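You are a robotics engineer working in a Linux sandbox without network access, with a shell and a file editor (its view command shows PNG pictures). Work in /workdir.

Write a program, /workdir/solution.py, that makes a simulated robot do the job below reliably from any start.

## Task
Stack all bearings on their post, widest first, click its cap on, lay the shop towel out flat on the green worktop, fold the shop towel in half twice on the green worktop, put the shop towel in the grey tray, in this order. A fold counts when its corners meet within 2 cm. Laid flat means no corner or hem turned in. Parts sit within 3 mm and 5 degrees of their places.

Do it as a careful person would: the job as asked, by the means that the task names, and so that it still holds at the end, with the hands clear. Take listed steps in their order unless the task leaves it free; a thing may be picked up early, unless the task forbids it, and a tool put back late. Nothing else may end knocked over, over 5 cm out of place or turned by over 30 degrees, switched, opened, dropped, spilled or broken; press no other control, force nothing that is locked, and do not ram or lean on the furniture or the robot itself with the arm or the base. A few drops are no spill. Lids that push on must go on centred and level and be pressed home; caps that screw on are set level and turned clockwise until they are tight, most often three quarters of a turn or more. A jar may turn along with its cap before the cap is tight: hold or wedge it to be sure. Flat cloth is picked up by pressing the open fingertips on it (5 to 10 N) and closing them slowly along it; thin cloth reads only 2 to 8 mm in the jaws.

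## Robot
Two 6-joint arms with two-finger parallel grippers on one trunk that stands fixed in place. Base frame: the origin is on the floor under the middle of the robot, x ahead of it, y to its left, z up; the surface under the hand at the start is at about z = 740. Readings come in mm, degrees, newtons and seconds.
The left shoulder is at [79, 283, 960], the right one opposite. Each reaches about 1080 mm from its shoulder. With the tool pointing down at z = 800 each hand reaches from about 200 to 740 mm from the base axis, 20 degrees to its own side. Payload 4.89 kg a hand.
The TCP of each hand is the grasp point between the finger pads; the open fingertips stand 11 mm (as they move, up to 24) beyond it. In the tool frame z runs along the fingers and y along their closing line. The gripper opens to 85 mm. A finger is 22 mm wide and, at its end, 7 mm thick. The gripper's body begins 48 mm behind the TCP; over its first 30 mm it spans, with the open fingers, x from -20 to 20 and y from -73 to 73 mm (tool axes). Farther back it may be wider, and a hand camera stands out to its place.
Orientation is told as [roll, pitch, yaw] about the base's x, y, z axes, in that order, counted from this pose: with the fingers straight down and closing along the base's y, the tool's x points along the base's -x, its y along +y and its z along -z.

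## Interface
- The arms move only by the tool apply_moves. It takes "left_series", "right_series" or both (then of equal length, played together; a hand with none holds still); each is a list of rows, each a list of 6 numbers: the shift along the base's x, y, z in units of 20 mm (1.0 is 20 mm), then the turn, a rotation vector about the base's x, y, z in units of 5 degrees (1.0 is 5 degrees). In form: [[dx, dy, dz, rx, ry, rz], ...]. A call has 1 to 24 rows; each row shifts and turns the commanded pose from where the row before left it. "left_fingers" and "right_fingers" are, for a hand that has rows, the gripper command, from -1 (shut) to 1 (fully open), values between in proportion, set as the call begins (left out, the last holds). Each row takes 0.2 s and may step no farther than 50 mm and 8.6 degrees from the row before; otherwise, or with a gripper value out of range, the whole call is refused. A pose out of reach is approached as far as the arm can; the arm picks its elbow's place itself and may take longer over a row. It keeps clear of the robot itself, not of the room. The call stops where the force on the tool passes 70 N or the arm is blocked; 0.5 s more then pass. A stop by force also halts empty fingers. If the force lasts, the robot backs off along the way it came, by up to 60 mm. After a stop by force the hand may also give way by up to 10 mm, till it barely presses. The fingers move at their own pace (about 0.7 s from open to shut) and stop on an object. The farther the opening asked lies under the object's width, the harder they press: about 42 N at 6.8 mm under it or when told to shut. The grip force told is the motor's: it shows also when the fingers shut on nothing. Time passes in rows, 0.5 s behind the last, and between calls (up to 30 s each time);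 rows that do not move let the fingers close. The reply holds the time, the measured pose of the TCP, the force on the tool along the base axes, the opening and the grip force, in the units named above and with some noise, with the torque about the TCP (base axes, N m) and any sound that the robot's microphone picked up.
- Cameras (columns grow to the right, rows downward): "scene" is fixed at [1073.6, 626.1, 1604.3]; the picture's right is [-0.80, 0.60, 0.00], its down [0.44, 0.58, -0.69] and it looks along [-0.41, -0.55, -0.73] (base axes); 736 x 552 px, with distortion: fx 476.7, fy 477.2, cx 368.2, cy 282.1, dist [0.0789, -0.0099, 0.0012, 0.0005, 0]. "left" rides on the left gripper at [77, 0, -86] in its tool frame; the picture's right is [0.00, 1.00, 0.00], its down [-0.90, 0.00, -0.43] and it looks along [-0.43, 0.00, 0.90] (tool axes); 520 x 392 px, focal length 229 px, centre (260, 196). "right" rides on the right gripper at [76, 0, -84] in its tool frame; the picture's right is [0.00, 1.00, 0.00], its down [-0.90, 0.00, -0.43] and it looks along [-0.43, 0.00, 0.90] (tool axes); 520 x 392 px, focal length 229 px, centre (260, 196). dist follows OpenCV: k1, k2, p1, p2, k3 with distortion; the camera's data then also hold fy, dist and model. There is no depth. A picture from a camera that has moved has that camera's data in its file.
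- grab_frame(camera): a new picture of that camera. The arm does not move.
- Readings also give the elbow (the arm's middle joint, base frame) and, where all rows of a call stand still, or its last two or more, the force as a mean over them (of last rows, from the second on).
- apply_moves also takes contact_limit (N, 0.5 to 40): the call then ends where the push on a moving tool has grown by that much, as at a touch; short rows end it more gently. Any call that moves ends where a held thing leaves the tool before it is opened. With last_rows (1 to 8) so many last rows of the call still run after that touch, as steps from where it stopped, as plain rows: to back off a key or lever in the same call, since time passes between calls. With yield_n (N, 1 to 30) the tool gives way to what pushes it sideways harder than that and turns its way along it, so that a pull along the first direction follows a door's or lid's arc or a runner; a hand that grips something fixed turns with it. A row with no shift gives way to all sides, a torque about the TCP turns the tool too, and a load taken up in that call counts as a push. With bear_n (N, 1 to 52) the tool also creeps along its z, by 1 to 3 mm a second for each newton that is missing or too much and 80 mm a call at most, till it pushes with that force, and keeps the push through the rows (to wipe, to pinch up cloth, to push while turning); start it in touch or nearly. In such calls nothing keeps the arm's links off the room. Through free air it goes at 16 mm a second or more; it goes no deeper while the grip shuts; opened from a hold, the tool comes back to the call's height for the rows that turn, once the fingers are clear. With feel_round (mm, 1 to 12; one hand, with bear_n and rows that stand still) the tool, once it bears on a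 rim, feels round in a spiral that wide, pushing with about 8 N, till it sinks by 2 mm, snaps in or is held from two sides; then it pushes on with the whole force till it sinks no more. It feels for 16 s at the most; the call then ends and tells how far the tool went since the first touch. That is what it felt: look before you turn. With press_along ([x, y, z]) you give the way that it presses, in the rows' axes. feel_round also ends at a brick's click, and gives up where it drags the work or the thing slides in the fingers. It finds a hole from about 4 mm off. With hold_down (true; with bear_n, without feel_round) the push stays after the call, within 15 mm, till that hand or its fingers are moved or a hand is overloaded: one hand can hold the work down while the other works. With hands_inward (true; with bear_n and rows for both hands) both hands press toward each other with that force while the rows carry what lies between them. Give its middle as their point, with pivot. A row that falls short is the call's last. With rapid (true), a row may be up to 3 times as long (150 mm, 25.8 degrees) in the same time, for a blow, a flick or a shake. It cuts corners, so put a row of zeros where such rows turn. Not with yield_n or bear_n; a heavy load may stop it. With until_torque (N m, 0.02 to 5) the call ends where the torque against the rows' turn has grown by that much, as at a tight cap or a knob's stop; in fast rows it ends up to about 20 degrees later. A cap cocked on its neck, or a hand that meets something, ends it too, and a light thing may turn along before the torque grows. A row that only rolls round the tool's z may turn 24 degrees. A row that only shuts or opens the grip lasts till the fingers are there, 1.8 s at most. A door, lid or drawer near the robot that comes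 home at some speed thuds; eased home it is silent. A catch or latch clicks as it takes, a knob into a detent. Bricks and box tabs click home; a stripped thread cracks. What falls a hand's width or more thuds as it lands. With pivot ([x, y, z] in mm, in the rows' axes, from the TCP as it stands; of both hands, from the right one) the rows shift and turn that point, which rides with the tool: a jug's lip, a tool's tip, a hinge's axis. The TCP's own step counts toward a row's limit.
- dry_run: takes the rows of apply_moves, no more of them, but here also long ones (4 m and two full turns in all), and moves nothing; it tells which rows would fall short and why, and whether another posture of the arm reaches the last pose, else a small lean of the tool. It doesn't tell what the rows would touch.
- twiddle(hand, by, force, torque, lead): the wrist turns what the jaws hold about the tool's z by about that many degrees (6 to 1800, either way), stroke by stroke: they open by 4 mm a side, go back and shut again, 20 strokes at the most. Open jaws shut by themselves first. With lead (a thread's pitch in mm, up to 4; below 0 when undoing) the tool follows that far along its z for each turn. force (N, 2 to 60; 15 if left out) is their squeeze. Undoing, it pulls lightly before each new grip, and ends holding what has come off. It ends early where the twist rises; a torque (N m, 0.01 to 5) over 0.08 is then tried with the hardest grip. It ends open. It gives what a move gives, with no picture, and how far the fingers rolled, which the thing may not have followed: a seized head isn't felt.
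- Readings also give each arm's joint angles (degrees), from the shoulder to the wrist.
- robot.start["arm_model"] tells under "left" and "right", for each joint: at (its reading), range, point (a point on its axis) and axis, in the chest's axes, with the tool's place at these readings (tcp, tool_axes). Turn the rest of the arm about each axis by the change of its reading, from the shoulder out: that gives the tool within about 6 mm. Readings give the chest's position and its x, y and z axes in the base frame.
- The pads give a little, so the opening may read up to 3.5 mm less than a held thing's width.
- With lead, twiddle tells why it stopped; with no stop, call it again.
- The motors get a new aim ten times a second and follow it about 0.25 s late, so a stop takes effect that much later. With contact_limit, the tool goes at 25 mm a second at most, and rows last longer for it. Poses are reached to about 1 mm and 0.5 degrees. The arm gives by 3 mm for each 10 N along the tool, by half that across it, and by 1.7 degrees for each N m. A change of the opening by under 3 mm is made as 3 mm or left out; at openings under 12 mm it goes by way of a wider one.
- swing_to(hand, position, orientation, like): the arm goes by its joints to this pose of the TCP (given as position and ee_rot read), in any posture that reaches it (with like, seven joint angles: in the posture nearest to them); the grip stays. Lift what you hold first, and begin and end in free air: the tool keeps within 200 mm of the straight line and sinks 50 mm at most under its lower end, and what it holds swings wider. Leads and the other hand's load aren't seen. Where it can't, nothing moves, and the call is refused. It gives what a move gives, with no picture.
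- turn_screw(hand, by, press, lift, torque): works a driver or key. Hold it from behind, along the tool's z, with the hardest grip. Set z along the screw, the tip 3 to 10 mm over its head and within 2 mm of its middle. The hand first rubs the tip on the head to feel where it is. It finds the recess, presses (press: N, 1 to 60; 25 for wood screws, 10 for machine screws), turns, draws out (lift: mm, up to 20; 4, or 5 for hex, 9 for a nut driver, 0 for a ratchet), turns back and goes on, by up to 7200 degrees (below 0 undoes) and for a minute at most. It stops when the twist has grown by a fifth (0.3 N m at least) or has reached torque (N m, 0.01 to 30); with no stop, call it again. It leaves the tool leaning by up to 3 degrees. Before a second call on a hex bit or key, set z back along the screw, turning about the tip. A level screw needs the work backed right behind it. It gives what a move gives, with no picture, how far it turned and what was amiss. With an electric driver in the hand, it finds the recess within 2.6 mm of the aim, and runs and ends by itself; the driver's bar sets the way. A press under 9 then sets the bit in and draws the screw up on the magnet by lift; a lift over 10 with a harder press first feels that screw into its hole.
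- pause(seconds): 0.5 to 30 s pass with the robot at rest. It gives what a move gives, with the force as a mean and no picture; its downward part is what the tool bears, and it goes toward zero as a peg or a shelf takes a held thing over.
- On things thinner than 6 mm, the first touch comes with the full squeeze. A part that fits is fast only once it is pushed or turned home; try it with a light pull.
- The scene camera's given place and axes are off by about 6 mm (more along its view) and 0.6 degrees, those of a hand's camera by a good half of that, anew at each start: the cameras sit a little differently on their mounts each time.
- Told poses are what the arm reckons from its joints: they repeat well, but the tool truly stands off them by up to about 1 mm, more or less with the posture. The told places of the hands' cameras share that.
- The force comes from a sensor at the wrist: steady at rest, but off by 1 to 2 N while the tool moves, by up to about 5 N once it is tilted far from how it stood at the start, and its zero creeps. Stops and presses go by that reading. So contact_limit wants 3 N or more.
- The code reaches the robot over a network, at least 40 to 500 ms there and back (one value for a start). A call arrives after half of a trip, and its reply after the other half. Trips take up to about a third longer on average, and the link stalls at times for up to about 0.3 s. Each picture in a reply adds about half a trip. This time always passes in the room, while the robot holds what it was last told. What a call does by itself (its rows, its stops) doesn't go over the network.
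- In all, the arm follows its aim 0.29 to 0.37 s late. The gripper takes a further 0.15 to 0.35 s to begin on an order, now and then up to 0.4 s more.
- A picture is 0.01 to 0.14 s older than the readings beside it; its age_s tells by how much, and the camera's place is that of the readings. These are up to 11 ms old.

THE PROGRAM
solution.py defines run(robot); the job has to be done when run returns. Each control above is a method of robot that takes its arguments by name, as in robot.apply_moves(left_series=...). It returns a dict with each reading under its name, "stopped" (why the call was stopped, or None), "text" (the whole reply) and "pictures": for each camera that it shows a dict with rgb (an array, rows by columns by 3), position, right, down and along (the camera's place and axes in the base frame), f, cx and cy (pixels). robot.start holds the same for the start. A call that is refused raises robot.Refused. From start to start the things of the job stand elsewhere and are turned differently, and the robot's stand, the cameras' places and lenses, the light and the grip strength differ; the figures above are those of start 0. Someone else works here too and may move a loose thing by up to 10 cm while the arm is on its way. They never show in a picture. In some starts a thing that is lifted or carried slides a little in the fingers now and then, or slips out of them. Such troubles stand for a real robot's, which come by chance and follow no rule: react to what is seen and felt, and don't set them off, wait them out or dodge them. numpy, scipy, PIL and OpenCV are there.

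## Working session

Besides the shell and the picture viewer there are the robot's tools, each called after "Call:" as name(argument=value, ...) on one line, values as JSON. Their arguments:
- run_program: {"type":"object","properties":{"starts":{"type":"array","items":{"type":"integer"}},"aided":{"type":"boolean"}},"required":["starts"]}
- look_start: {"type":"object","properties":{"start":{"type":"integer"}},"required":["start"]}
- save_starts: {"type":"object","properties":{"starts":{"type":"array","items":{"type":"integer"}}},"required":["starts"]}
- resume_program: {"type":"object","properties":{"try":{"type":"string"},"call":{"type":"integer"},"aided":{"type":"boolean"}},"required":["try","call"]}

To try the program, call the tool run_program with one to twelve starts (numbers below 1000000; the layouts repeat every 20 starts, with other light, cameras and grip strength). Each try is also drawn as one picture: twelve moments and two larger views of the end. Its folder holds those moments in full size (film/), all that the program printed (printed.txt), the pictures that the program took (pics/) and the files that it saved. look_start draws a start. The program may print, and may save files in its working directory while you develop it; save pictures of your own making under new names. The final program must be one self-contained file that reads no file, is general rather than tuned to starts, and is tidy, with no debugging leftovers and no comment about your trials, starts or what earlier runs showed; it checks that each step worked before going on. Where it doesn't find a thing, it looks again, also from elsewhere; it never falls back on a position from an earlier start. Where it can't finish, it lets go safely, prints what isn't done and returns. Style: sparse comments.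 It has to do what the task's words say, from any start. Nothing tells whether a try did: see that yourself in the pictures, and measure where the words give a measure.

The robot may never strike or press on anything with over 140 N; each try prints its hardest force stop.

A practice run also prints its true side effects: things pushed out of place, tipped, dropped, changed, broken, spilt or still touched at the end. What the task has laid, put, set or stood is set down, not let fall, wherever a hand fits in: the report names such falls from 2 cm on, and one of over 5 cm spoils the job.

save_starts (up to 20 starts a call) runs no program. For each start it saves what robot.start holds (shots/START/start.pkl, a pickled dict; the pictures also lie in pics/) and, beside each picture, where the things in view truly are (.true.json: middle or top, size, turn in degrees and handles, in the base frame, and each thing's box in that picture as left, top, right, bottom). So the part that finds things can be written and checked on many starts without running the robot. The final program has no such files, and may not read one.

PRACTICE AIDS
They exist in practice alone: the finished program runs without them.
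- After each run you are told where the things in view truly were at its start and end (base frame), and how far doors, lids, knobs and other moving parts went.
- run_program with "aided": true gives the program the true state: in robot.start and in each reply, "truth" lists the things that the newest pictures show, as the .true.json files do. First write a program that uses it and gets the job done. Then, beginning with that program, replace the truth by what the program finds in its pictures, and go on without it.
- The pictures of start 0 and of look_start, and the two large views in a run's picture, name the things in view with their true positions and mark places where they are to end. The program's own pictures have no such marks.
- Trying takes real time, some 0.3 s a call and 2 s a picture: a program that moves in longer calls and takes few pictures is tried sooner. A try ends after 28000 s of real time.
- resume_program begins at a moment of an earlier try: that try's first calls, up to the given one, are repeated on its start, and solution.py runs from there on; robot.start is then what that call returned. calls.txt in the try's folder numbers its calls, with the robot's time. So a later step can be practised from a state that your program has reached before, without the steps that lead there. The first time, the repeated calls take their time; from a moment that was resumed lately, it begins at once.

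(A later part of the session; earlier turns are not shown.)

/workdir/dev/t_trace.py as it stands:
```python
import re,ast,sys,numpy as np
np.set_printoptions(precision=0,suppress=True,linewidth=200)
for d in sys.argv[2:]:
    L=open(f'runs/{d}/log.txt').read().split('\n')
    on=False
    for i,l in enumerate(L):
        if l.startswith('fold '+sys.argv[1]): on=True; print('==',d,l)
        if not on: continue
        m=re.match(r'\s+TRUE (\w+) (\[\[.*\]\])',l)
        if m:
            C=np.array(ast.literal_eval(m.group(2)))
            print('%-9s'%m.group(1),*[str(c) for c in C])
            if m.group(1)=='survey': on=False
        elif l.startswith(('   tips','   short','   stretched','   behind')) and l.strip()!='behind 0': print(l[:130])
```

```bash
cd /workdir; python dev/t_trace.py 2 040_start91 040_start93 040_start105 040_start95 040_start97 2>&1 | head -120; grep -n -B2 -A22 "^slide" runs/040_start89/log.txt | head -70
```

```text
== 040_start91 fold 2 [(-46, 20), (45, 20)]
seen      [ 829 -114  741] [ 435 -114  741] [ 439 -113  743] [ 830 -110  742]
pinched   [798 -85 756] [ 435 -114  741] [ 439 -113  743] [802 -82 752]
   tips [794.2  41.4 750.1] [799.2 -83.1 750.5] 2.4 3.6 [-0.8 -0.2 -1.2]
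lifted    [736 -85 805] [ 435 -114  741] [ 439 -113  743] [738 -81 801]
   stretched 127.57 132.36 [-0.8 -2.3  0.2] [-0.2  2.6  0. ]
seen      [550 -88 769] [ 435 -114  741] [ 439 -113  743] [546 -82 766]
   short left [-2.5  2. ] held 54.29 end 21.0 short 14.0 tip [429.7  81.4] [484.   43.9 762.8] 2.4
   short right [2.  5.5] held 48.83 end 26.0 short 19.0 tip [ 436.9 -111.9] [485.3 -83.7 762.7] 3.6
landing   [486 -87 769] [ 435 -114  741] [ 439 -113  743] [482 -81 765]
   short left [0.5 0. ] held 39.69 end 6.0 short -1.0 tip [430.2  81.4] [469.9  45.3 763.1] 2.4
   short right [0.  0.5] held 29.93 end 7.0 short 0.0 tip [ 436.9 -111.4] [466.3 -81.3 762.9] 3.6
landing   [467 -85 769] [ 435 -114  741] [ 439 -113  743] [463 -79 765]
landed    [467 -85 769] [ 435 -114  741] [ 439 -113  743] [463 -79 765]
released  [ 445 -105  754] [ 435 -114  741] [ 440 -113  743] [439 -98 761]
patted    [ 434 -115  743] [ 433 -117  740] [ 438 -116  741] [ 426 -112  742]
ironed    [ 436 -114  754] [ 433 -117  741] [ 438 -116  743] [ 430 -109  756]
survey    [ 436 -114  754] [ 433 -117  741] [ 438 -116  743] [ 430 -109  756]
== 040_start93 fold 2 [(-45, 20), (46, 20)]
seen      [ 430 -214  750] [ 426 -209  749] [ 820 -211  741] [ 818 -213  751]
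pinched   [ 431 -213  750] [ 427 -209  749] [ 787 -181  751] [ 787 -184  765]
   tips [786.5 -53.4 750.1] [ 786.4 -179.9  751.3] 2.7 4.3 [-0.7 -0.3 -0.4]
lifted    [ 431 -213  750] [ 427 -209  749] [ 725 -181  800] [ 726 -183  814]
   stretched 129.52 132.87 [-0.2 -3.2  0.1] [ 0.3  3.1 -0.5]
seen      [ 431 -213  750] [ 427 -209  749] [ 539 -184  763] [ 538 -187  778]
   short left [ 5. -4.] held 45.7 end 7.0 short 0.0 tip [430.  -11.3] [475.7 -53.  762.4] 2.7
   short right [2.  0.5] held 50.02 end 24.0 short 17.0 tip [ 427.  -215.3] [ 476.6 -182.7  762.7] 3.9
landing   [ 431 -213  750] [ 427 -209  749] [ 477 -182  762] [ 475 -186  776]
   short left [-0.5  0. ] held 46.71 end 1.0 short -6.0 tip [429.5 -11.3] [476.2 -52.  762.3] 2.7
   short right [0.  0.5] held 33.41 end 8.0 short 1.0 tip [ 427.  -214.8] [ 460.  -180.9  762.4] 3.9
landing   [ 430 -213  750] [ 426 -209  749] [ 461 -180  762] [ 458 -184  776]
landed    [ 430 -213  750] [ 427 -209  749] [ 461 -181  762] [ 458 -184  776]
released  [ 430 -213  749] [ 426 -209  748] [ 442 -193  758] [ 436 -202  763]
patted    [ 426 -217  741] [ 422 -214  740] [ 430 -207  743] [ 420 -218  743]
ironed    [ 426 -217  747] [ 423 -213  747] [ 431 -207  752] [ 422 -217  748]
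survey    [ 426 -217  747] [ 423 -213  747] [ 431 -207  752] [ 422 -217  748]
== 040_start105 fold 2 [(-45, 20), (44, 20)]
seen      [ 430 -113  745] [ 426 -110  741] [ 822 -114  741] [ 817 -118  750]
pinched   [ 431 -113  745] [ 426 -110  741] [789 -82 753] [788 -85 764]
   tips [791.6  44.1 752.5] [786.8 -82.5 750.4] 2.9 4.3 [ 0.6 -0.3  0.2]
lifted    [ 431 -113  745] [ 426 -110  741] [727 -81 802] [727 -84 813]
   stretched 129.68 147.11 [ 0.2 -2.   0.7] [ 0.9  2.3 -0.2]
seen      [ 431 -113  745] [ 426 -110  741] [538 -90 765] [538 -93 778]
   short left [-1.5  2.5] held 53.02 end 14.0 short 7.0 tip [425.5  82.1] [478.5  51.7 762.2] 2.9
   short right [4.5 6. ] held 47.24 end 19.0 short 12.0 tip [ 429.5 -110.9] [476.3 -88.8 761.9] 4.0
landing   [ 431 -113  745] [ 426 -110  741] [475 -87 764] [474 -91 776]
   short left [0.5 0. ] held 45.79 end 5.0 short -2.0 tip [426.   82.1] [471.8  54.1 763.3] 2.9
   short right [-0.5 -0.5] held 36.87 end 7.0 short 0.0 tip [ 429.  -111.4] [465.4 -87.6 763.3] 4.0
landing   [ 431 -113  745] [ 426 -110  741] [464 -86 765] [463 -90 777]
landed    [ 431 -113  745] [ 426 -110  741] [464 -86 765] [463 -90 777]
released  [ 431 -113  746] [ 426 -110  741] [ 445 -100  758] [ 442 -110  760]
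patted    [ 428 -115  741] [ 425 -111  740] [ 433 -115  743] [ 431 -123  741]
ironed    [ 429 -115  746] [ 425 -112  741] [ 434 -114  753] [ 432 -120  746]
survey    [ 429 -115  746] [ 425 -112  741] [ 434 -114  753] [ 432 -120  746]
== 040_start95 fold 2 [(-45, 20), (44, 20)]
seen      [426 -19 743] [427 -21 741] [820 -23 741] [819 -19 742]
pinched   [428 -19 743] [428 -21 741] [789 -55 756] [786 -52 753]
   tips [786.1 -52.4 751.6] [ 782.2 -183.   750. ] 4.0 3.5 [-0.7  0.8  0.5]
lifted    [428 -19 743] [428 -21 741] [726 -55 805] [724 -51 802]
   stretched 133.65 146.43 [-0.3 -0.5  0.8] [ 0.8  1.8 -0.4]
seen      [427 -19 743] [428 -21 741] [532 -46 769] [536 -44 766]
   short left [ 5.5 -4.5] held 46.68 end 11.0 short 4.0 tip [427.5 -14.7] [473.5 -44.5 762.5] 4.0
   short right [ 3.  -2.5] held 46.84 end 7.0 short 0.0 tip [ 426.5 -217.3] [ 474.2 -186.4  763.5] 3.5
landing   [427 -19 743] [428 -21 741] [469 -47 767] [473 -45 765]
   short left [-0.5  0.5] held 44.1 end 9.0 short 2.0 tip [427.  -15.2] [470.5 -43.  762.6] 4.0
   short right [0.  0.5] held 45.72 end 4.0 short -3.0 tip [ 426.5 -216.8] [ 473.1 -185.1  762.3] 3.5
landing   [427 -19 743] [428 -21 741] [466 -46 767] [470 -44 765]
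landed    [427 -19 743] [428 -21 741] [466 -46 767] [470 -44 765]
released  [427 -19 743] [428 -21 741] [445 -28 752] [450 -24 764]
patted    [425 -15 741] [426 -17 740] [435 -11 742] [433  -5 741]
ironed    [425 -15 743] [426 -17 741] [437 -11 756] [436  -8 757]
survey    [425 -15 743] [426 -17 741] [437 -11 756] [436  -8 757]
== 040_start97 fold 2 [(-47, 20), (44, 20)]
seen      [ 429 -218  747] [ 818 -221  744] [ 816 -220  742] [ 426 -212  747]
pinched   [ 430 -217  747] [ 787 -187  756] [ 780 -193  763] [ 427 -212  747]
   tips [790.7 -60.6 750.3] [ 786.1 -185.5  751. ] 2.7 2.7 [-0.4  0.8  0.6]
lifted    [ 430 -217  747] [ 726 -186  805] [ 722 -195  811] [ 427 -212  747]
   stretched 127.97 138.86 [-0.3 -1.6  0.6] [ 0.8  1.1 -0.3]
seen      [ 429 -217  749] [ 540 -192  768] [ 546 -201  774] [ 427 -211  749]
   short left [ 1.5 -2.5] held 49.67 end 22.0 short 15.0 tip [431.9 -17.2] [481.5 -55.1 762.1] 2.7
   short right [-5.   0.5] held 56.61 end 30.0 short 23.0 tip [ 422.8 -218.2] [ 479.4 -190.1  762.8] 2.7
landing   [ 429 -217  747] [ 478 -190  768] [ 484 -200  773] [ 426 -211  747]
   short left [0. 0.] held 34.26 end 5.0 short -2.0 tip [431.9 -17.2] [466.1 -53.5 763. ] 2.7
   short right [ 0.  -0.5] held 34.32 end 7.0 short 0.0 tip [ 422.7 -218.7] [ 457.1 -186.7  763.3] 2.7
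landing   [ 429 -217  747] [ 455 -187  768] [ 461 -197  773] [ 426 -211  747]
landed    [ 429 -217  747] [ 455 -187  768] [ 461 -197  773] [ 426 -211  747]
released  [ 429 -217  743] [ 440 -198  763] [ 445 -200  753] [ 425 -212  742]
patted    [ 426 -221  741] [ 417 -222  744] [ 433 -212  747] [ 423 -216  740]
ironed    [ 426 -221  741] [ 420 -219  757] [ 433 -212  748] [ 422 -216  741]
survey    [ 426 -221  741] [ 420 -219  757] [ 433 -212  748] [ 422 -216  741]
69-   TRUE survey [[816, 29, 741], [858, -332, 747], [540, -344, 749], [454, -63, 759]] 0.87 779.0
70-survey 3 128.0 0.87 0.92 [347. 393. 359. 356.] [ 2.8 13.7  8.8 15.1] [ 673.9 -193.2] 13.52 -15.23
71:slide [ 673.9 -193.2] [ 625.  -149.4] [ 625.  -149.4] -13.52 64.66
72-      mv 131.5 9 {'l': 30, 'r': 30}  |l [510.9 -93.2 913.4   0.    0.3  13.3] F[-0.2  0.4  0. ] o29.7/0 |r [ 574.8 -355.6  913.2    0.1   -0.1   13.3] F[ 0.1  0.5 -0.3] o30.5/0 
73-      mv 134.7 8   |l [511.1 -93.8 764.4  -0.2   0.   13.8] F[0.3 0.6 2.5] o29.7/0 |r [ 575.2 -356.7  765.8   -0.1   -0.5   13.3] F[ 0.6 -0.8  4.9] o34.7/2 
74-      mv 136.2 4  {'bear_n': 4} |l [511.1 -93.8 764.3  -0.2   0.   13.8] F[0.1 0.7 3.3] o29.7/0 |r [ 575.2 -356.7  766.2   -0.1   -0.5   13.3] F[ 0.9 -0.5  4.7] o34.4/2 
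75-      mv 139.0 10  {'bear_n': 4} |l [489.7 -15.7 764.3   0.   -0.2  -0.3] F[-1.2 -0.6  4. ] o29.7/0 |r [ 490.1 -284.3  767.1    0.3    0.2    0.5] F[ 1.1 -1.1  4. ] o35.3/5 
76-      mv 141.2 4   |l [489.5 -14.8 912.3   0.   -0.2  -0.2] F[-0.1  0.2 -0.4] o29.7/0 |r [ 488.8 -283.4  914.8    0.1    0.     0.3] F[-0.3  0.3 -0.5] o30.5/0 
77-      mv 143.6 8 {'l': 85, 'r': 85}  |l [ 430.4  469.5 1050.    -0.1   -0.3   -0.3] F[-0.1 -0.4 -0.4] o84.8/0 |r [ 554.5 -150.1 1090.1    0.     8.4   -0.1] F[ 0.   0.4 -0.5] o84.8/0 
78-      mv 145.2 3 {'l': 85, 'r': 85}  |l [ 430.3  470.6 1050.     0.4    0.3    0.1] F[0.2 0.  0. ] o84.8/0 |r [ 760.4 -149.9 1070.4   -0.1    5.1   -0.1] F[-0.2  0.9 -0.3] o85.1/0 
79-   tray [ 475.4 -511.4    0.2] 0.12 [ 414.7 -492.2] 10.24 [ 405.1 -423.9] 20.43 True
80-   TRUE survey [[791, 51, 741], [797, -331, 752], [455, -255, 744], [440, 28, 759]] 0.85 777.0
81-survey 4 145.2 0.86 0.9 [252. 369. 397. 403.] [ 2.2 10.8  8.3  8.9] [ 620.  -139.4] 0.0 -13.3
82-spread [(array([781.,  43.]), 0, 0.89), (array([451.,  26.]), 1, 0.54)] [163.  20.] True
83-      mv 148.8 9 {'l': 44, 'r': 44}  |l [780.9  42.4 913.9  -0.7   0.1 -34.8] F[ 0.   0.1 -0.5] o44.8/0 |r [451.1  26.9 913.6  -0.6  -0.3  36.3] F[0.4 0.5 0. ] o44.5/0 
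84-      mv 150.3 4 {'l': 44, 'r': 44}  |l [781.8  43.7 790.1  -0.8  -0.1 -35.3] F[ 0.5 -0.1 -0.4] o44.8/0 |r [451.1  26.3 790.1  -0.8   0.2  36.8] F[0.2 0.1 0.1] o44.5/0 
85-      mv 152.0 3  {'contact_limit': 14} |l [781.4  42.8 767.1  -0.7  -0.1 -35.3] F[ 0.   0.5 -0.3] o44.8/0 |r [451.3  25.7 767.7  -0.6  -0.1  36.5] F[-0.2  0.2  0.7] o44.5/0 
86-      mv 153.9 6  {'bear_n': 8} |l [781.7  43.1 761.7  -1.1  -0.2 -35.3] F[-1.3  0.8  6. ] o45.1/2 |r [451.2  25.6 762.5  -1.   -0.2  36.4] F[-0.3 -0.3  6. ] o44.8/2 
87-      mv 156.5 3 {'l': 0, 'r': 0} {'bear_n': 8} |l [781.7  42.  764.7  -0.6  -0.3 -35.1] F[-0.9 -1.3  8.2] o1.7/43 |r [451.9  25.7 765.1  -0.7  -0.4  36.4] F[1.9 0.1 7.9] o2.5/44 
88-      mv 157.6 2 {'l': 0, 'r': 0}  |l [781.1  43.9 772.9  -0.8   0.2 -35.1] F[ 0.4  0.1 -0.7] o1.7/43 |r [450.1  25.9 773.8  -0.8   0.3  36.4] F[-0.3  0.2 -0.2] o2.5/43 
89-      mv 163.4 31   |l [ 559.    76.  1175.4    0.     0.    90.6] F[ 0.5  0.1 -0.9] o1.7/42 |r [ 455.  -211.9 1175.6    0.2    0.3   51.7] F[-0.1  0.8 -0.5] o2.5/43 
90-      mv 165.6 31   |l [ 474.4   51.4 1184.     0.     0.1  127.9] F[ 0.4  0.4 -0.1] o1.7/43 |r [ 474.8 -249.  1184.     0.1   -0.1   56.6] F[-0.4  0.7 -0.7] o2.5/42 
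91-      mv 167.6 22  {'contact_limit': 3.5} |l [ 474.8   74.4 1184.5    0.1    0.1  127.9] F[ 0.  -2.5 -0.7] o1.7/43 |r [ 474.6 -271.9 1184.3    0.3   -0.2   56.6] F[-0.3  2.8 -0.4] o2.5/43 stopped in row 6 (left hand): the force on the tool changed by as much as was asked; the commanded pose now li
92-   taut 338.3 ['left', 'right']
93-      mv 169.8 7   |l [ 340.8   70.4 1183.4    0.    -0.1  128. ] F[ 0.5  0.1 -0.5] o1.7/43 |r [ 341.5 -268.2 1184.3    0.1    0.3   56.6] F[ 0.3  0.6 -0.1] o2.5/43 
--
159-   TRUE survey [[827, 67, 741], [804, -297, 760], [456, -304, 774], [441, 61, 753]] 0.97 774.0
160-survey 7 273.8 0.97 0.88 [367. 391. 391. 394.] [10.2  0.   0.8 22.4] [ 635. -111.] 0.0 -33.59
161:slide [ 635. -111.] [ 635.  -118.5] [ 635.  -118.5] -0.0 280.82
162-      mv 277.7 8 {'l': 30, 'r': 30}  |l [636.   24.4 914.9   0.   -0.2  -0.1] F[-0.1  0.  -0.3] o29.7/0 |r [ 636.  -245.9  912.4    0.1   -0.1    0.2] F[0.3 0.6 0.4] o30.0/0 
163-      mv 280.1 8   |l [634.4  24.5 764.5   0.1   0.   -0.1] F[-0.2  0.2  1.8] o29.7/1 |r [ 635.8 -245.5  764.6    0.    -0.1    0.2] F[-1.7  0.5  4.6] o30.0/0 
164-      mv 281.6 4  {'bear_n': 4} |l [634.4  24.5 764.5   0.1   0.   -0.1] F[-0.3  0.4  3.3] o29.7/0 |r [ 635.7 -245.4  764.6    0.    -0.2    0.2] F[-0.8  0.3  4.5] o30.0/0 
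165-      mv 283.8 7  {'bear_n': 4} |l [635.6  16.6 764.2   0.2  -0.1  -0.1] F[-0.1  2.   3.6] o29.7/0 |r [ 634.8 -253.3  764.8    0.1   -0.1    0.2] F[-1.   2.2  4.4] o30.0/0 
166-      mv 286.2 4   |l [635.1  15.9 911.3   0.1   0.   -0.1] F[ 0.   0.1 -0.7] o29.7/0 |r [ 634.9 -253.7  912.9    0.1    0.    -0.3] F[-0.9  0.7 -0.4] o30.0/0 
167-      mv 289.5 8 {'l': 85, 'r': 85}  |l [ 430.3  469.9 1049.4   -0.3    0.3   -0.2] F[ 0.  -0.3 -0.7] o85.1/0 |r [ 553.9 -118.5 1089.9    0.     8.2    0. ] F[ 0.6  1.2 -0.4] o85.1/0 
168-      mv 291.0 3 {'l': 85, 'r': 85}  |l [ 430.6  469.5 1050.1    0.2    0.     0.4] F[ 0.2 -0.2 -0.5] o85.1/0 |r [ 759.9 -119.5 1069.9   -0.1    5.3   -0. ] F[ 0.   1.  -0.1] o85.1/0 
169-   tray [ 400.5 -455.5    3.5] 21.07 [ 400.6 -456.2] 21.14 [ 400.6 -456.2] 21.14 False
170-   TRUE survey [[827, 64, 741], [802, -298, 760], [457, -303, 773], [445, 58, 753]] 0.96 773.0
171-survey 8 291.0 0.96 0.97 [388. 394. 391. 392.] [ 4.6  6.5  5.1 22.4] [ 635.3 -127.7] -0.25 -11.77
172-      mv 293.9 8   |l [ 429.4  471.3 1050.7    0.1    0.1   -0.2] F[ 0.2  0.1 -0.9] o85.1/0 |r [ 430.2 -519.5 1049.8    0.    -0.4    0.2] F[ 0.   1.2 -0.3] o85.1/0 
173-iron (array([833.,  68.]), 5) (array([ 831.9, -322.8]), 22)
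174-      mv 296.6 9 {'l': 14, 'r': 14}  |l [782.7  20.6 913.5   5.2   0.  -47.7] F[-0.4 -0.2 -0.6] o13.7/0 |r [ 769.4 -285.8  914.5   -5.3    0.3   59.3] F[-0.8 -0.1 -0.3] o14.0/0 
175-      mv 299.1 4 {'l': 14, 'r': 14}  |l [783.8  23.5 791.6   5.6  -0.2 -48.2] F[-0.2 -0.2 -0.2] o13.7/0 |r [ 769.8 -286.   791.5   -5.6   -0.4   59.2] F[-0.3  0.1  0.4] o14.0/0 
176-      mv 300.7 3  {'contact_limit': 14} |l [782.5  22.7 769.6   5.6  -0.2 -47.7] F[ 0.  -0.3 -0.1] o13.7/0 |r [ 769.3 -285.4  769.1   -5.6    0.2   59.7] F[-0.6 -0.1  0.3] o14.0/0 
177-      mv 302.6 6  {'bear_n': 8} |l [783.   22.6 765.5   5.5  -0.3 -47.7] F[-1.6  0.   5.8] o13.7/0 |r [ 769.8 -285.4  766.5   -5.6    0.1   59.7] F[-1.9  0.3  5.9] o14.0/1 
178-      mv 304.0 3 {'l': 24, 'r': 25} {'bear_n': 6} |l [787.4  25.9 765.5   3.6   0.1 -48. ] F[-1.8  0.   4.2] o24.1/1 |r [ 774.7 -288.5  766.3   -3.4   -0.1   59.4] F[-1.6  0.9  3.6] o25.2/0 
179-      mv 305.4 3 {'l': 34, 'r': 36} {'bear_n': 6} |l [791.2  29.7 764.6   2.6  -0.1 -48. ] F[-1.6 -1.6  5.6] o33.9/1 |r [ 780.1 -292.2  765.    -2.6   -0.1   59.5] F[-2.4  1.8  5.9] o36.4/2 
180-      mv 307.8 3 {'l': 44, 'r': 47} {'bear_n': 6} |l [795.1  33.5 763.4   2.1   0.2 -47.7] F[-2.3 -1.4  6.8] o44.8/2 |r [ 785.1 -295.3  763.7   -2.1    0.4   59.2] F[-1.1  0.1  4.5] o47.3/1 
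181-      mv 309.2 3 {'l': 54, 'r': 58} {'bear_n': 6} |l [798.5  37.2 761.9   1.9   0.1 -47.8] F[-1.7 -1.7  5. ] o54.0/2 |r [ 789.1 -298.1  761.2   -1.6   -0.1   59.3] F[-2.2  1.9  4.9] o58.8/2 
182-      mv 310.6 3 {'l': 64, 'r': 69} {'bear_n': 6} |l [802.9  40.9 759.2   1.6   0.  -47.9] F[-1.9 -1.3  5.1] o64.7/2 |r [ 794.4 -300.4  758.8   -1.4   -0.1   59.4] F[-1.9  0.9  4.9] o69.2/2 
183-      mv 311.8 1 {'l': 64, 'r': 69} {'bear_n': 6} |l [803.4  41.7 758.2  -0.3   0.  -47.9] F[-0.4 -0.9  3. ] o64.4/1 |r [ 796.1 -301.1  758.2    0.2    0.2   59.4] F[-1.3  0.4  2.6] o68.9/0 
--
259-   TRUE survey [[822, 60, 757], [436, 50, 741], [464, -312, 749], [830, -310, 741]] 0.97 777.0
260-survey 12 440.1 0.97 0.95 [386. 397. 394. 385.] [ 4.8  7.6  3.1 18.7] [ 638.1 -128.1] 1.73 -16.86
261:slide [ 638.1 -128.1] [ 638.1 -118.5] [ 638.1 -118.5] -0.0 161.47
262-      mv 443.1 8 {'l': 30, 'r': 30}  |l [636.9   5.4 912.8   0.6   0.    0.2] F[ 0.2 -0.5 -0.7] o30.5/0 |r [ 638.6 -263.5  913.6    0.    -0.3   -0.2] F[0.1 0.5 0.4] o30.0/0 
263-      mv 445.6 8   |l [639.4   7.7 764.4  -0.2  -0.1  -0.3] F[ 0.4 -0.8  0.2] o30.5/0 |r [ 638.  -262.9  765.     0.    -0.1    0.4] F[0.1 0.  4.7] o30.0/0 
264-      mv 447.2 4  {'bear_n': 4} |l [639.5   7.7 764.2  -0.1  -0.1  -0.3] F[ 0.1 -0.4  3.5] o30.5/0 |r [ 638.  -262.9  765.     0.    -0.1    0.4] F[-0.   0.4  4. ] o30.0/0 
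265-      mv 449.3 7  {'bear_n': 4} |l [637.6  15.6 764.1  -0.1  -0.1   0.2] F[-0.4 -1.9  4. ] o30.5/1 |r [ 638.3 -253.5  765.1   -0.1   -0.2   -0.1] F[ 0.1 -1.5  3.7] o30.5/0 
266-      mv 450.9 4   |l [637.4  16.2 911.5  -0.1  -0.2   0.2] F[ 0.3 -0.4 -1.6] o30.5/0 |r [ 637.7 -253.7  913.9    0.    -0.1   -0.1] F[-0.3  0.7 -0.2] o30.0/0 
267-      mv 453.3 8 {'l': 85, 'r': 85}  |l [ 429.8  469.3 1049.6   -0.4   -0.1    0.2] F[ 0.8 -0.4 -1.1] o85.1/0 |r [ 555.1 -118.5 1089.9    0.1    7.9   -0.2] F[ 1.   1.1 -0.4] o84.8/0 
268-      mv 454.9 3 {'l': 85, 'r': 85}  |l [ 430.8  471.1 1050.5    0.4   -0.1   -0.4] F[ 0.7 -0.2 -0.5] o85.1/0 |r [ 759.8 -118.2 1069.5    0.     5.7   -0.1] F[0.3 1.2 0.1] o84.8/0 
269-   tray [ 400.5 -455.5    3.5] 21.5 [ 400.5 -455.4] 21.39 [ 400.5 -455.4] 21.39 False
270-   TRUE survey [[822, 68, 756], [435, 50, 741], [470, -310, 744], [829, -305, 743]] 0.97 776.0
271-survey 13 454.9 0.96 0.96 [388. 399. 394. 380.] [ 8.1  7.8  2.3 17.7] [ 638.9 -124.9] 2.52 -16.61
272-      mv 457.9 8   |l [ 430.2  470.3 1049.3   -0.2    0.1    0.1] F[ 0.2 -0.4 -0.6] o85.1/0 |r [ 430.5 -519.4 1050.9    0.    -0.6    0.2] F[0.6 0.9 0. ] o84.8/0 
273-iron (array([829.4,  76.8]), 2) (array([ 841.4, -316.7]), 18)
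274-      mv 461.5 9 {'l': 14, 'r': 14}  |l [781.3  29.7 914.9   5.6   0.3 -45.2] F[ 0.  -0.5 -0.6] o14.3/0 |r [ 792.4 -271.   914.2   -5.5    0.    46.6] F[-0.4 -0.1  0.2] o14.0/0 
275-      mv 463.9 4 {'l': 14, 'r': 14}  |l [781.5  29.1 791.6   5.2   0.  -45.7] F[ 0.2 -0.6  0.1] o14.3/0 |r [ 792.7 -270.1  792.3   -5.5    0.    46.6] F[-0.2  0.5  0.6] o14.0/0 
276-      mv 465.7 3  {'contact_limit': 14} |l [780.3  28.5 769.8   5.8  -0.2 -45.2] F[ 0.4 -0.8 -0.4] o14.3/0 |r [ 792.4 -270.1  770.1   -5.5    0.    46.6] F[-0.4  0.3  0.6] o14.0/0 
```

```bash
cd /workdir; sed -n 175,312p src/p3_parts.py; cat dev/dbg.py
```

```text
    points = np.dstack([points.real, points.imag, np.full(points.shape, TOP)])
    out = np.dstack([out.real, out.imag, 0 * out.real])
    steps = []
    for view in views:
        edge = points + box.height * UP * (((view.origin - points) * out).sum(-1, keepdims=True) < 0)
        beyond, within = (view.sample(edge + way * reach * out, view.tones()) for way in (1, -1))
        step = np.clip((beyond - within) @ (-1.0, 1.2, -0.2), -0.1, 0.24)
        red = [tones[..., 0] - tones[..., 1] > 0.25 for tones in (beyond, within)]
        steps.append(np.where(red[0], np.nan, step * ~red[1]))
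    return support(steps)


def fit_box(views, box, guesses):
    """The place of a box of known size, near the best of the guesses."""
    best = guesses[box_support(views, box, guesses, 16).argmax()]
    for reach in (12, 5, 2):
        best = climb(lambda boxes: box_support(views, box, boxes, reach), best, (reach, reach, reach / 3), 6)[0]
    first = direction(best[2])
    return Item(centre=best[:2], axes=np.array([first, perp(first)]), sides=box.sides, yaw=best[2],
                score=box_support(views, box, best[None])[0])


def outside(box, xy):
    """How far places lie outside a rectangle; below zero within it."""
    beyond = abs((np.asarray(xy)[..., :2] - box.centre) @ box.axes.T) - box.sides / 2
    return np.linalg.norm(np.maximum(beyond, 0), axis=-1) + np.minimum(beyond.max(-1), 0)


def overview(rig, shift=0.0):
    """Views of the whole worktop from both hands."""
    views = []
    for left, right, pitch in (((500, 330), (500, -130), 18), ((720, 170), (720, -330), -6), ((480, 60), (500, -560), 18)):
        stands = {"left": pose(left, 1100, 0, pitch), "right": pose(right, 1100, 0, pitch)}
        rig.travel({hand: shifted(p, -abs(shift), shift, -abs(shift)) for hand, p in stands.items()}, WIDE_OPEN)
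        for hand in HANDS:
            rig.calibrate(hand)
            views.append(rig.look(hand))
    dbg_views("overview", views, mount=rig.mount)
    return views


class Bench:
    """Where the worktop and the fixed things on it are, from an overview."""

    def __init__(self, views):
        area = (120, -1000), (1150, 700), TOP, 2.0
        self.plan = plan = Plan(views, *area)
        bare = largest(morph(np.any([greens(Plan([view], *area).rgb) for view in views], 0), cv2.MORPH_OPEN, 5))
        if bare.sum() < 4e4:
            raise Unfinished("the green worktop is not in sight")
        cells = np.argwhere(bare)
        rows, columns = bare[bare.sum(1) > 100], bare[:, bare.sum(0) > 100]
        near = plan.place((np.percentile(columns.argmax(0), 25), np.percentile(rows.argmax(1), 25)))
        far = plan.place((cells[:, 0].max(), rows.shape[1] - np.percentile(rows[:, ::-1].argmax(1), 25)))
        self.front = near[0]
        self.worktop = Item(centre=(near + far) / 2, axes=np.eye(2), sides=far - near)
        self.places = plan.place(np.moveaxis(np.indices(bare.shape), 0, -1))
        covered = ~bare & morph(plan.seen, cv2.MORPH_ERODE, 7) & (outside(self.worktop, self.places) < -6)
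        red, yellow, _ = chroma(plan.rgb, 2)
        warmth = red + yellow - np.median((red + yellow)[bare])
        towel = morph((red > 0.1) & (yellow < 0.5 * red), cv2.MORPH_OPEN, 3)
        towel = morph(largest(morph(towel, cv2.MORPH_CLOSE, 11)), cv2.MORPH_DILATE, 25)
        self.board = fit_box(views, BOARD, self.guesses(covered & ~towel & (warmth > 0.085) & (yellow > 0.05)))
        self.tray = fit_box(views, TRAY, self.guesses(covered & (abs(warmth - 0.03) < 0.05)))
        other = covered & ~towel & (outside(self.board, self.places) > 45) & (outside(self.tray, self.places) > 15)
        self.room = 2.0 * ndimage.distance_transform_edt(~morph(other, cv2.MORPH_OPEN, 9))
        self.post = None
        self.find_post(views)

    def guesses(self, mask):
        mask = ndimage.binary_fill_holes(largest(morph(mask, cv2.MORPH_OPEN, 5)))
        if mask.sum() < 4000:
            raise Unfinished("the board or the tray is not in sight")
        steps = range(-120, 121, 20)
        return np.r_[rectangle(self.places[mask]).centre, 0] + list(itertools.product(steps, steps, range(0, 180, 9)))

    def floor(self, xy):
        return DECK if outside(self.board, xy) < 0 else TOP + TRAY.floor * (outside(self.tray, xy) < 0)

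    def find_tray(self, views):
        """Notes the tray's new place and gives True, if the views show that it was moved."""
        known = np.r_[self.tray.centre, self.tray.yaw]
        steps = range(-112, 113, 16)
        near, far = (fit_box(views, TRAY, known + np.array(list(offsets)))
                     for offsets in ([(0, 0, 0)], itertools.product(steps, steps, range(-42, 43, 7))))
        found = max(near, far, key=lambda fit: fit.score)
        moved = found.score > max(0.12, box_support(views, TRAY, known[None])[0] + 0.05)
        dbg("   tray", known, box_support(views, TRAY, known[None])[0] * 100, near.centre, near.score * 100, far.centre, far.score * 100, moved)
        if moved:
            self.tray = found
        return moved

    def find_post(self, views):
        """Notes the middle of the top of the post's foot, if the views show it."""
        guess = blue_disc(Plan(views, self.board.centre - 270, self.board.centre + 270, DECK + POST.foot, 1.5))
        post, clarity = fit_post(views, np.r_[guess, self.floor(guess) + POST.foot], 3.0)
        dbg("   post", post, clarity)
        if clarity > 0.12:
            self.post = post
        elif self.post is None:
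            raise Unfinished("the post is not in sight")
        return clarity > 0.12

    def gap(self, p, opening, loose=(), post=True):
        """How far a hand at this pose keeps off the things on the worktop; loose ones are (place, radius, top)."""
        pads = [(x, way * (opening / 2 + 3.5), tip_reach(opening) - back, 4)
                for way in (1, -1) for x in (-7, 0, 7) for back in (4, 16, 30)]
        shape = np.vstack([pads, HAND_BALLS[1:]])
        middles = p[:3] + shape[:, :3] @ axes(p).T
        xy = middles[:, :2]
        if post:
            loose = [*loose, *((self.post, radius, self.post[2] + top) for radius, top in POST.outline)]
        things = [(outside(self.board, xy), DECK), (abs(outside(self.tray, xy) + 3) - 3, RIM),
                  (self.plan.values(self.room, xy) + 0.5, TOP + 60),
                  *((np.linalg.norm(xy - place[:2], axis=1) - radius, top) for place, radius, top in loose)]
        return min((np.hypot(np.maximum(aside, 0), np.maximum(middles[:, 2] - top, 0)) - shape[:, 3]).min()
                   for aside, top in things)

    def clearance(self, xy):
        """How far places on the worktop lie from the things on it and from its edge."""
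        return np.min([outside(self.board, xy), outside(self.tray, xy), -outside(self.worktop, xy),
                       self.plan.values(self.room, xy)], 0)

    def place_for(self, x, outline):
        """A place for an outline between board and tray, as far toward the robot's middle as a margin allows."""
        edges = np.vstack([np.linspace(a, b, 20) for a, b in zip(outline, np.roll(outline, 1, 0))])
        places = [np.array([x, y]) for y in np.arange(self.tray.centre[1] + 170, self.board.centre[1] - 140)]
        return max(places, key=lambda place: min(self.clearance(place + edges).min(), 40) - 0.02 * abs(place[1]))


def find_bench(rig):
    """Looks the worktop over, from other places if need be."""
    for shift in (0, 50):
        try:
            return Bench(overview(rig, shift))
        except Unfinished:
            continue
    return Bench(overview(rig, -70))
import builtins, pickle, time
import numpy as _np
_np.set_printoptions(precision=1, suppress=True, linewidth=220)
TRUTH = {}
def dbg(*a):
    with open("log.txt", "a") as f: builtins.print(*[round(float(x), 2) if isinstance(x, (float, _np.floating)) else x for x in a], file=f)
def dbg_if(c, *a):
    if c: dbg(*a)
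def dbg_truth(r):
    t = r.get('truth') or []
    if isinstance(t, dict): t = t['things']
    for x in t: TRUTH[x['name']] = x
def dbg_towel(tag=''):
    t = TRUTH.get('shop towel')
    if t: dbg('   TRUE', tag, [[int(v) for v in c] for c in t['own_corners']], t['lies_open'], t['top_z'])
def dbg_move(rig, rows, fingers, options):
    s = rig.state
    dbg('      mv', s['clock'], len(next(iter(rows.values()))), {k[0]: round(float(v)) for k, v in (fingers or {}).items()} or '', {k: v for k, v in options.items() if k != 'rapid'} or '',
        *[f"|{h[0]} {rig.pose(h)} F{rig.force(h)} o{s[h+'_opening']}/{s[h+'_finger_force']:.0f}" for h in rows], (s['stopped'] or '')[:110], *[f'{k}={v}' for k, v in s.items() if 'sound' in k or 'heard' in k])
_COUNT = {}
def dbg_save(tag, obj):
    _COUNT[tag] = _COUNT.get(tag, -1) + 1
    with open(f'{tag}_{_COUNT[tag]:02d}.pkl', 'wb') as f: pickle.dump((obj, dict(TRUTH)), f)
def dbg_views(tag, views, **extra):
    dbg_save(tag, dict(views=[(v.picture, v.tool, v.opening) for v in views], **extra))
def dbg_image(tag, rgb):
    import cv2
    _COUNT['i' + tag] = _COUNT.get('i' + tag, -1) + 1
    cv2.imwrite(f"{tag}_{_COUNT['i'+tag]:02d}.jpg", _np.clip(rgb, 0, 255).astype('uint8')[..., ::-1])
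def draw_cloth(c, marks=(), truth=None):
    import cv2
    v = _np.clip(c.plan.rgb, 0, 255).astype('uint8').copy()
    P = lambda p: tuple(int(round(x)) for x in c.plan.cell(p[:2])[::-1])
    if c.found:
        cv2.polylines(v, [_np.array([P(p) for p in c.edge])], True, (255, 255, 255), 1)
        for k in c.corners:
            cv2.putText(v, f'{k.quality:.2f}/{k.kind}', P(k.tip + (-6, -30)), 0, 0.7, (255, 255, 0) if k.quality > 0.45 else (0, 0, 0), 2)
        cv2.putText(v, f'{c.cover:.2f} {c.box.sides[0]:.0f}x{c.box.sides[1]:.0f}', (5, v.shape[0] - 10), 0, 0.8, (255, 255, 0), 2)
    t = truth or TRUTH.get('shop towel')
    if t:
        for i, p in enumerate(t['own_corners']): cv2.circle(v, P(p), 7, (0, 255, 255) if i % 2 else (255, 0, 255), 2)
    for p in marks: cv2.circle(v, P(p), 6, (0, 0, 255), -1)
    return v
def dbg_cloth(c, marks=()):
    dbg_image('cloth', draw_cloth(c, marks))
def dbg_peek(rig, tag):
    if 'truth' in rig.robot.start:
        dbg_truth(rig.robot.grab_frame(camera='scene')); dbg_towel(tag)
def dbg_corners(rig, tag):
    if 'truth' in rig.robot.start:
        for cam in ('right', 'left', 'scene'):
            r = rig.robot.grab_frame(camera=cam); dbg_truth(r)
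            t = r.get('truth') or []
            if any(x['name'] == 'shop towel' for x in (t['things'] if isinstance(t, dict) else t)): break
        dbg_towel(tag)
        return _np.array(TRUTH['shop towel']['own_corners'])[:, :2]
def dbg_gaps(tag):
    t = TRUTH.get('shop towel')
    if t:
        C = _np.array(t["own_corners"])
        dbg('GAPS', tag, _np.sort([_np.linalg.norm(C[i] - C[j]) for i in range(4) for j in range(i)]).round(), t['lies_open'])
def dbg_fit(tag, f, *a):
    t = TRUTH.get(f.part.name if f.part.name != 'cap' else 'keeper cap')
    c = (f.top + f.foot) / 2
    dbg('   FIT', tag, f.part.name[:5], 'n%02d' % _COUNT.get('look', -1), c, 'tilt', round(slant(f.normal)), 'score', getattr(f, 'score', 0.0), *(('err', c - t['centre'], 'ttilt', t.get('tilt')) if t else ()), *a)
```

```bash
cd /workdir; for s in 91 93 105 95 97 99; do echo == $s; awk '/^QUARTER True/{f=1} f&&/^(GAPS|draw|   in tray|MISFIT|   misfit|STOWED|slide)|CORNERS (pinched|drawn)|TRUE survey/{print substr($0,1,200)} /^STOWED/{if(f)exit}' runs/040_start$s/log.txt; done
```

```text
== 91
slide [527.2 -19.1] [ 711.4 -170.3] [ 711.4 -170.3] -173.06 11.92
   TRUE survey [[784, -62, 755], [786, -58, 741], [781, -61, 743], [790, -66, 756]] 0.26 767.0
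GAPS lined [ 6.  7. 12. 15. 17. 17.] 0.26
   misfit [13.  2.] [205.1 201.5] 8.58
MISFIT 13.15
draw [ 629.5 -284.5] [-0.6 -0.8] [ 639.7 -269.6  764.     5.     0.   -34.4]
GAPS pinched [ 6.  8. 11. 14. 17. 17.] 0.25
   TRUE survey [[557, -334, 759], [565, -326, 759], [562, -328, 757], [570, -342, 763]] 0.26 763.0
GAPS tray [ 4.  8. 11. 16. 17. 17.] 0.26
   in tray 3.13 [ 496.2 -452.6] [ 494.8 -441.4] 85.67 12.53
STOWED True 602.1
== 93
slide [ 519.7 -119.4] [ 708.2 -312.8] [ 708.2 -312.8] -161.57 13.51
   TRUE survey [[761, -190, 748], [765, -192, 747], [760, -200, 752], [766, -189, 748]] 0.26 764.0
GAPS lined [ 3.  5.  5. 11. 11. 13.] 0.26
   misfit [12.  0.] [202.4 203.1] 2.65
MISFIT 12.05
draw [ 650.  -439.4] [-0.5 -0.9] [ 657.4 -423.   764.     5.     0.   -24.2]
GAPS pinched [ 3.  4.  5. 11. 11. 13.] 0.25
   TRUE survey [[585, -494, 765], [586, -493, 764], [568, -497, 765], [590, -495, 764]] 0.26 765.0
GAPS tray [ 2.  4.  5. 17. 18. 22.] 0.26
   in tray 5.13 [ 545.4 -628.3] [ 536.2 -612.4] 95.71 25.27
STOWED True 522.6
== 105
slide [523.5 -19.4] [ 408.1 -153.7] [ 408.1 -153.7] -128.39 8.85
   TRUE survey [[381, -23, 746], [385, -21, 741], [380, -27, 754], [375, -22, 746]] 0.26 759.0
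GAPS lined [ 6.  7.  9. 11. 11. 15.] 0.26
   misfit [3. 6.] [206.5 199.6] 7.42
MISFIT 10.03
draw [ 433.2 -289.1] [ 0.1 -1. ] [ 430.  -271.4  764.     5.     0.    10.2]
GAPS pinched [ 6.  6. 10. 11. 11. 16.] 0.25
   TRUE survey [[411, -366, 752], [410, -362, 745], [411, -377, 761], [409, -370, 754]] 0.26 761.0
GAPS tray [ 5.  8. 10. 12. 14. 22.] 0.26
   in tray -5.26 [ 448.9 -506.4] [ 436.5 -498.3] 63.6 -34.24
STOWED True 654.5
== 95
slide [ 520.3 -109.6] [ 639.3 -217.3] [ 639.3 -217.3] -62.94 8.02
   TRUE survey [[674, -89, 743], [672, -90, 741], [683, -97, 756], [685, -94, 757]] 0.27 758.0
GAPS lined [ 3.  4. 18. 18. 20. 21.] 0.27
   misfit [ 1. 10.] [211.5 201.6] 12.72
MISFIT 20.67
draw [ 600.1 -351.2] [-0.3 -0.9] [ 604.8 -333.9  764.     5.     0.   -15.2]
GAPS pinched [ 2.  3. 18. 18. 20. 20.] 0.26
   TRUE survey [[567, -421, 747], [570, -416, 745], [575, -437, 761], [572, -432, 763]] 0.26 763.0
GAPS tray [ 6.  6. 20. 23. 24. 27.] 0.26
   in tray -13.19 [ 521.3 -552.1] [ 523.3 -552.1] 13.59 25.53
STOWED True 401.5
== 97
slide [ 521.5 -124.7] [ 574.3 -211.5] [ 574.3 -211.5] -154.63 5.08
   TRUE survey [[610, -84, 742], [617, -82, 757], [610, -94, 749], [616, -87, 741]] 0.27 764.0
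GAPS lined [ 7. 12. 12. 16. 17. 17.] 0.27
   misfit [13.  3.] [205.3 203.7] 6.64
MISFIT 13.34
draw [ 540.3 -344.5] [-0.3 -0.9] [ 545.5 -327.3  764.     5.     0.   -16.6]
GAPS pinched [ 6. 12. 13. 16. 17. 18.] 0.25
   TRUE survey [[479, -407, 749], [485, -410, 762], [465, -413, 756], [482, -405, 748]] 0.26 764.0
GAPS tray [ 4. 15. 15. 17. 20. 21.] 0.26
   in tray -3.29 [ 457.3 -546.7] [ 448.9 -537.8] 13.77 28.81
STOWED True 471.8
== 99
slide [528.  -60.3] [ 801.3 -225.1] [ 801.3 -225.1] -171.23 15.96
   TRUE survey [[861, -112, 749], [868, -113, 741], [874, -122, 743], [872, -103, 745]] 0.27 771.0
GAPS lined [11. 11. 11. 15. 17. 19.] 0.27
   misfit [18.  9.] [206.6 208. ] 7.88
MISFIT 21.11
draw [ 737.8 -343.8] [-0.6 -0.8] [ 746.7 -328.1  764.     5.     0.   -29.6]
GAPS pinched [10. 11. 12. 14. 17. 18.] 0.26
   TRUE survey [[631, -389, 754], [644, -384, 745], [653, -397, 748], [648, -384, 760]] 0.26 775.0
GAPS tray [16. 16. 17. 18. 19. 24.] 0.26
   in tray 3.8 [ 593.9 -513.3] [ 580.3 -499.8] -2.73 17.56
STOWED True 583.5
```

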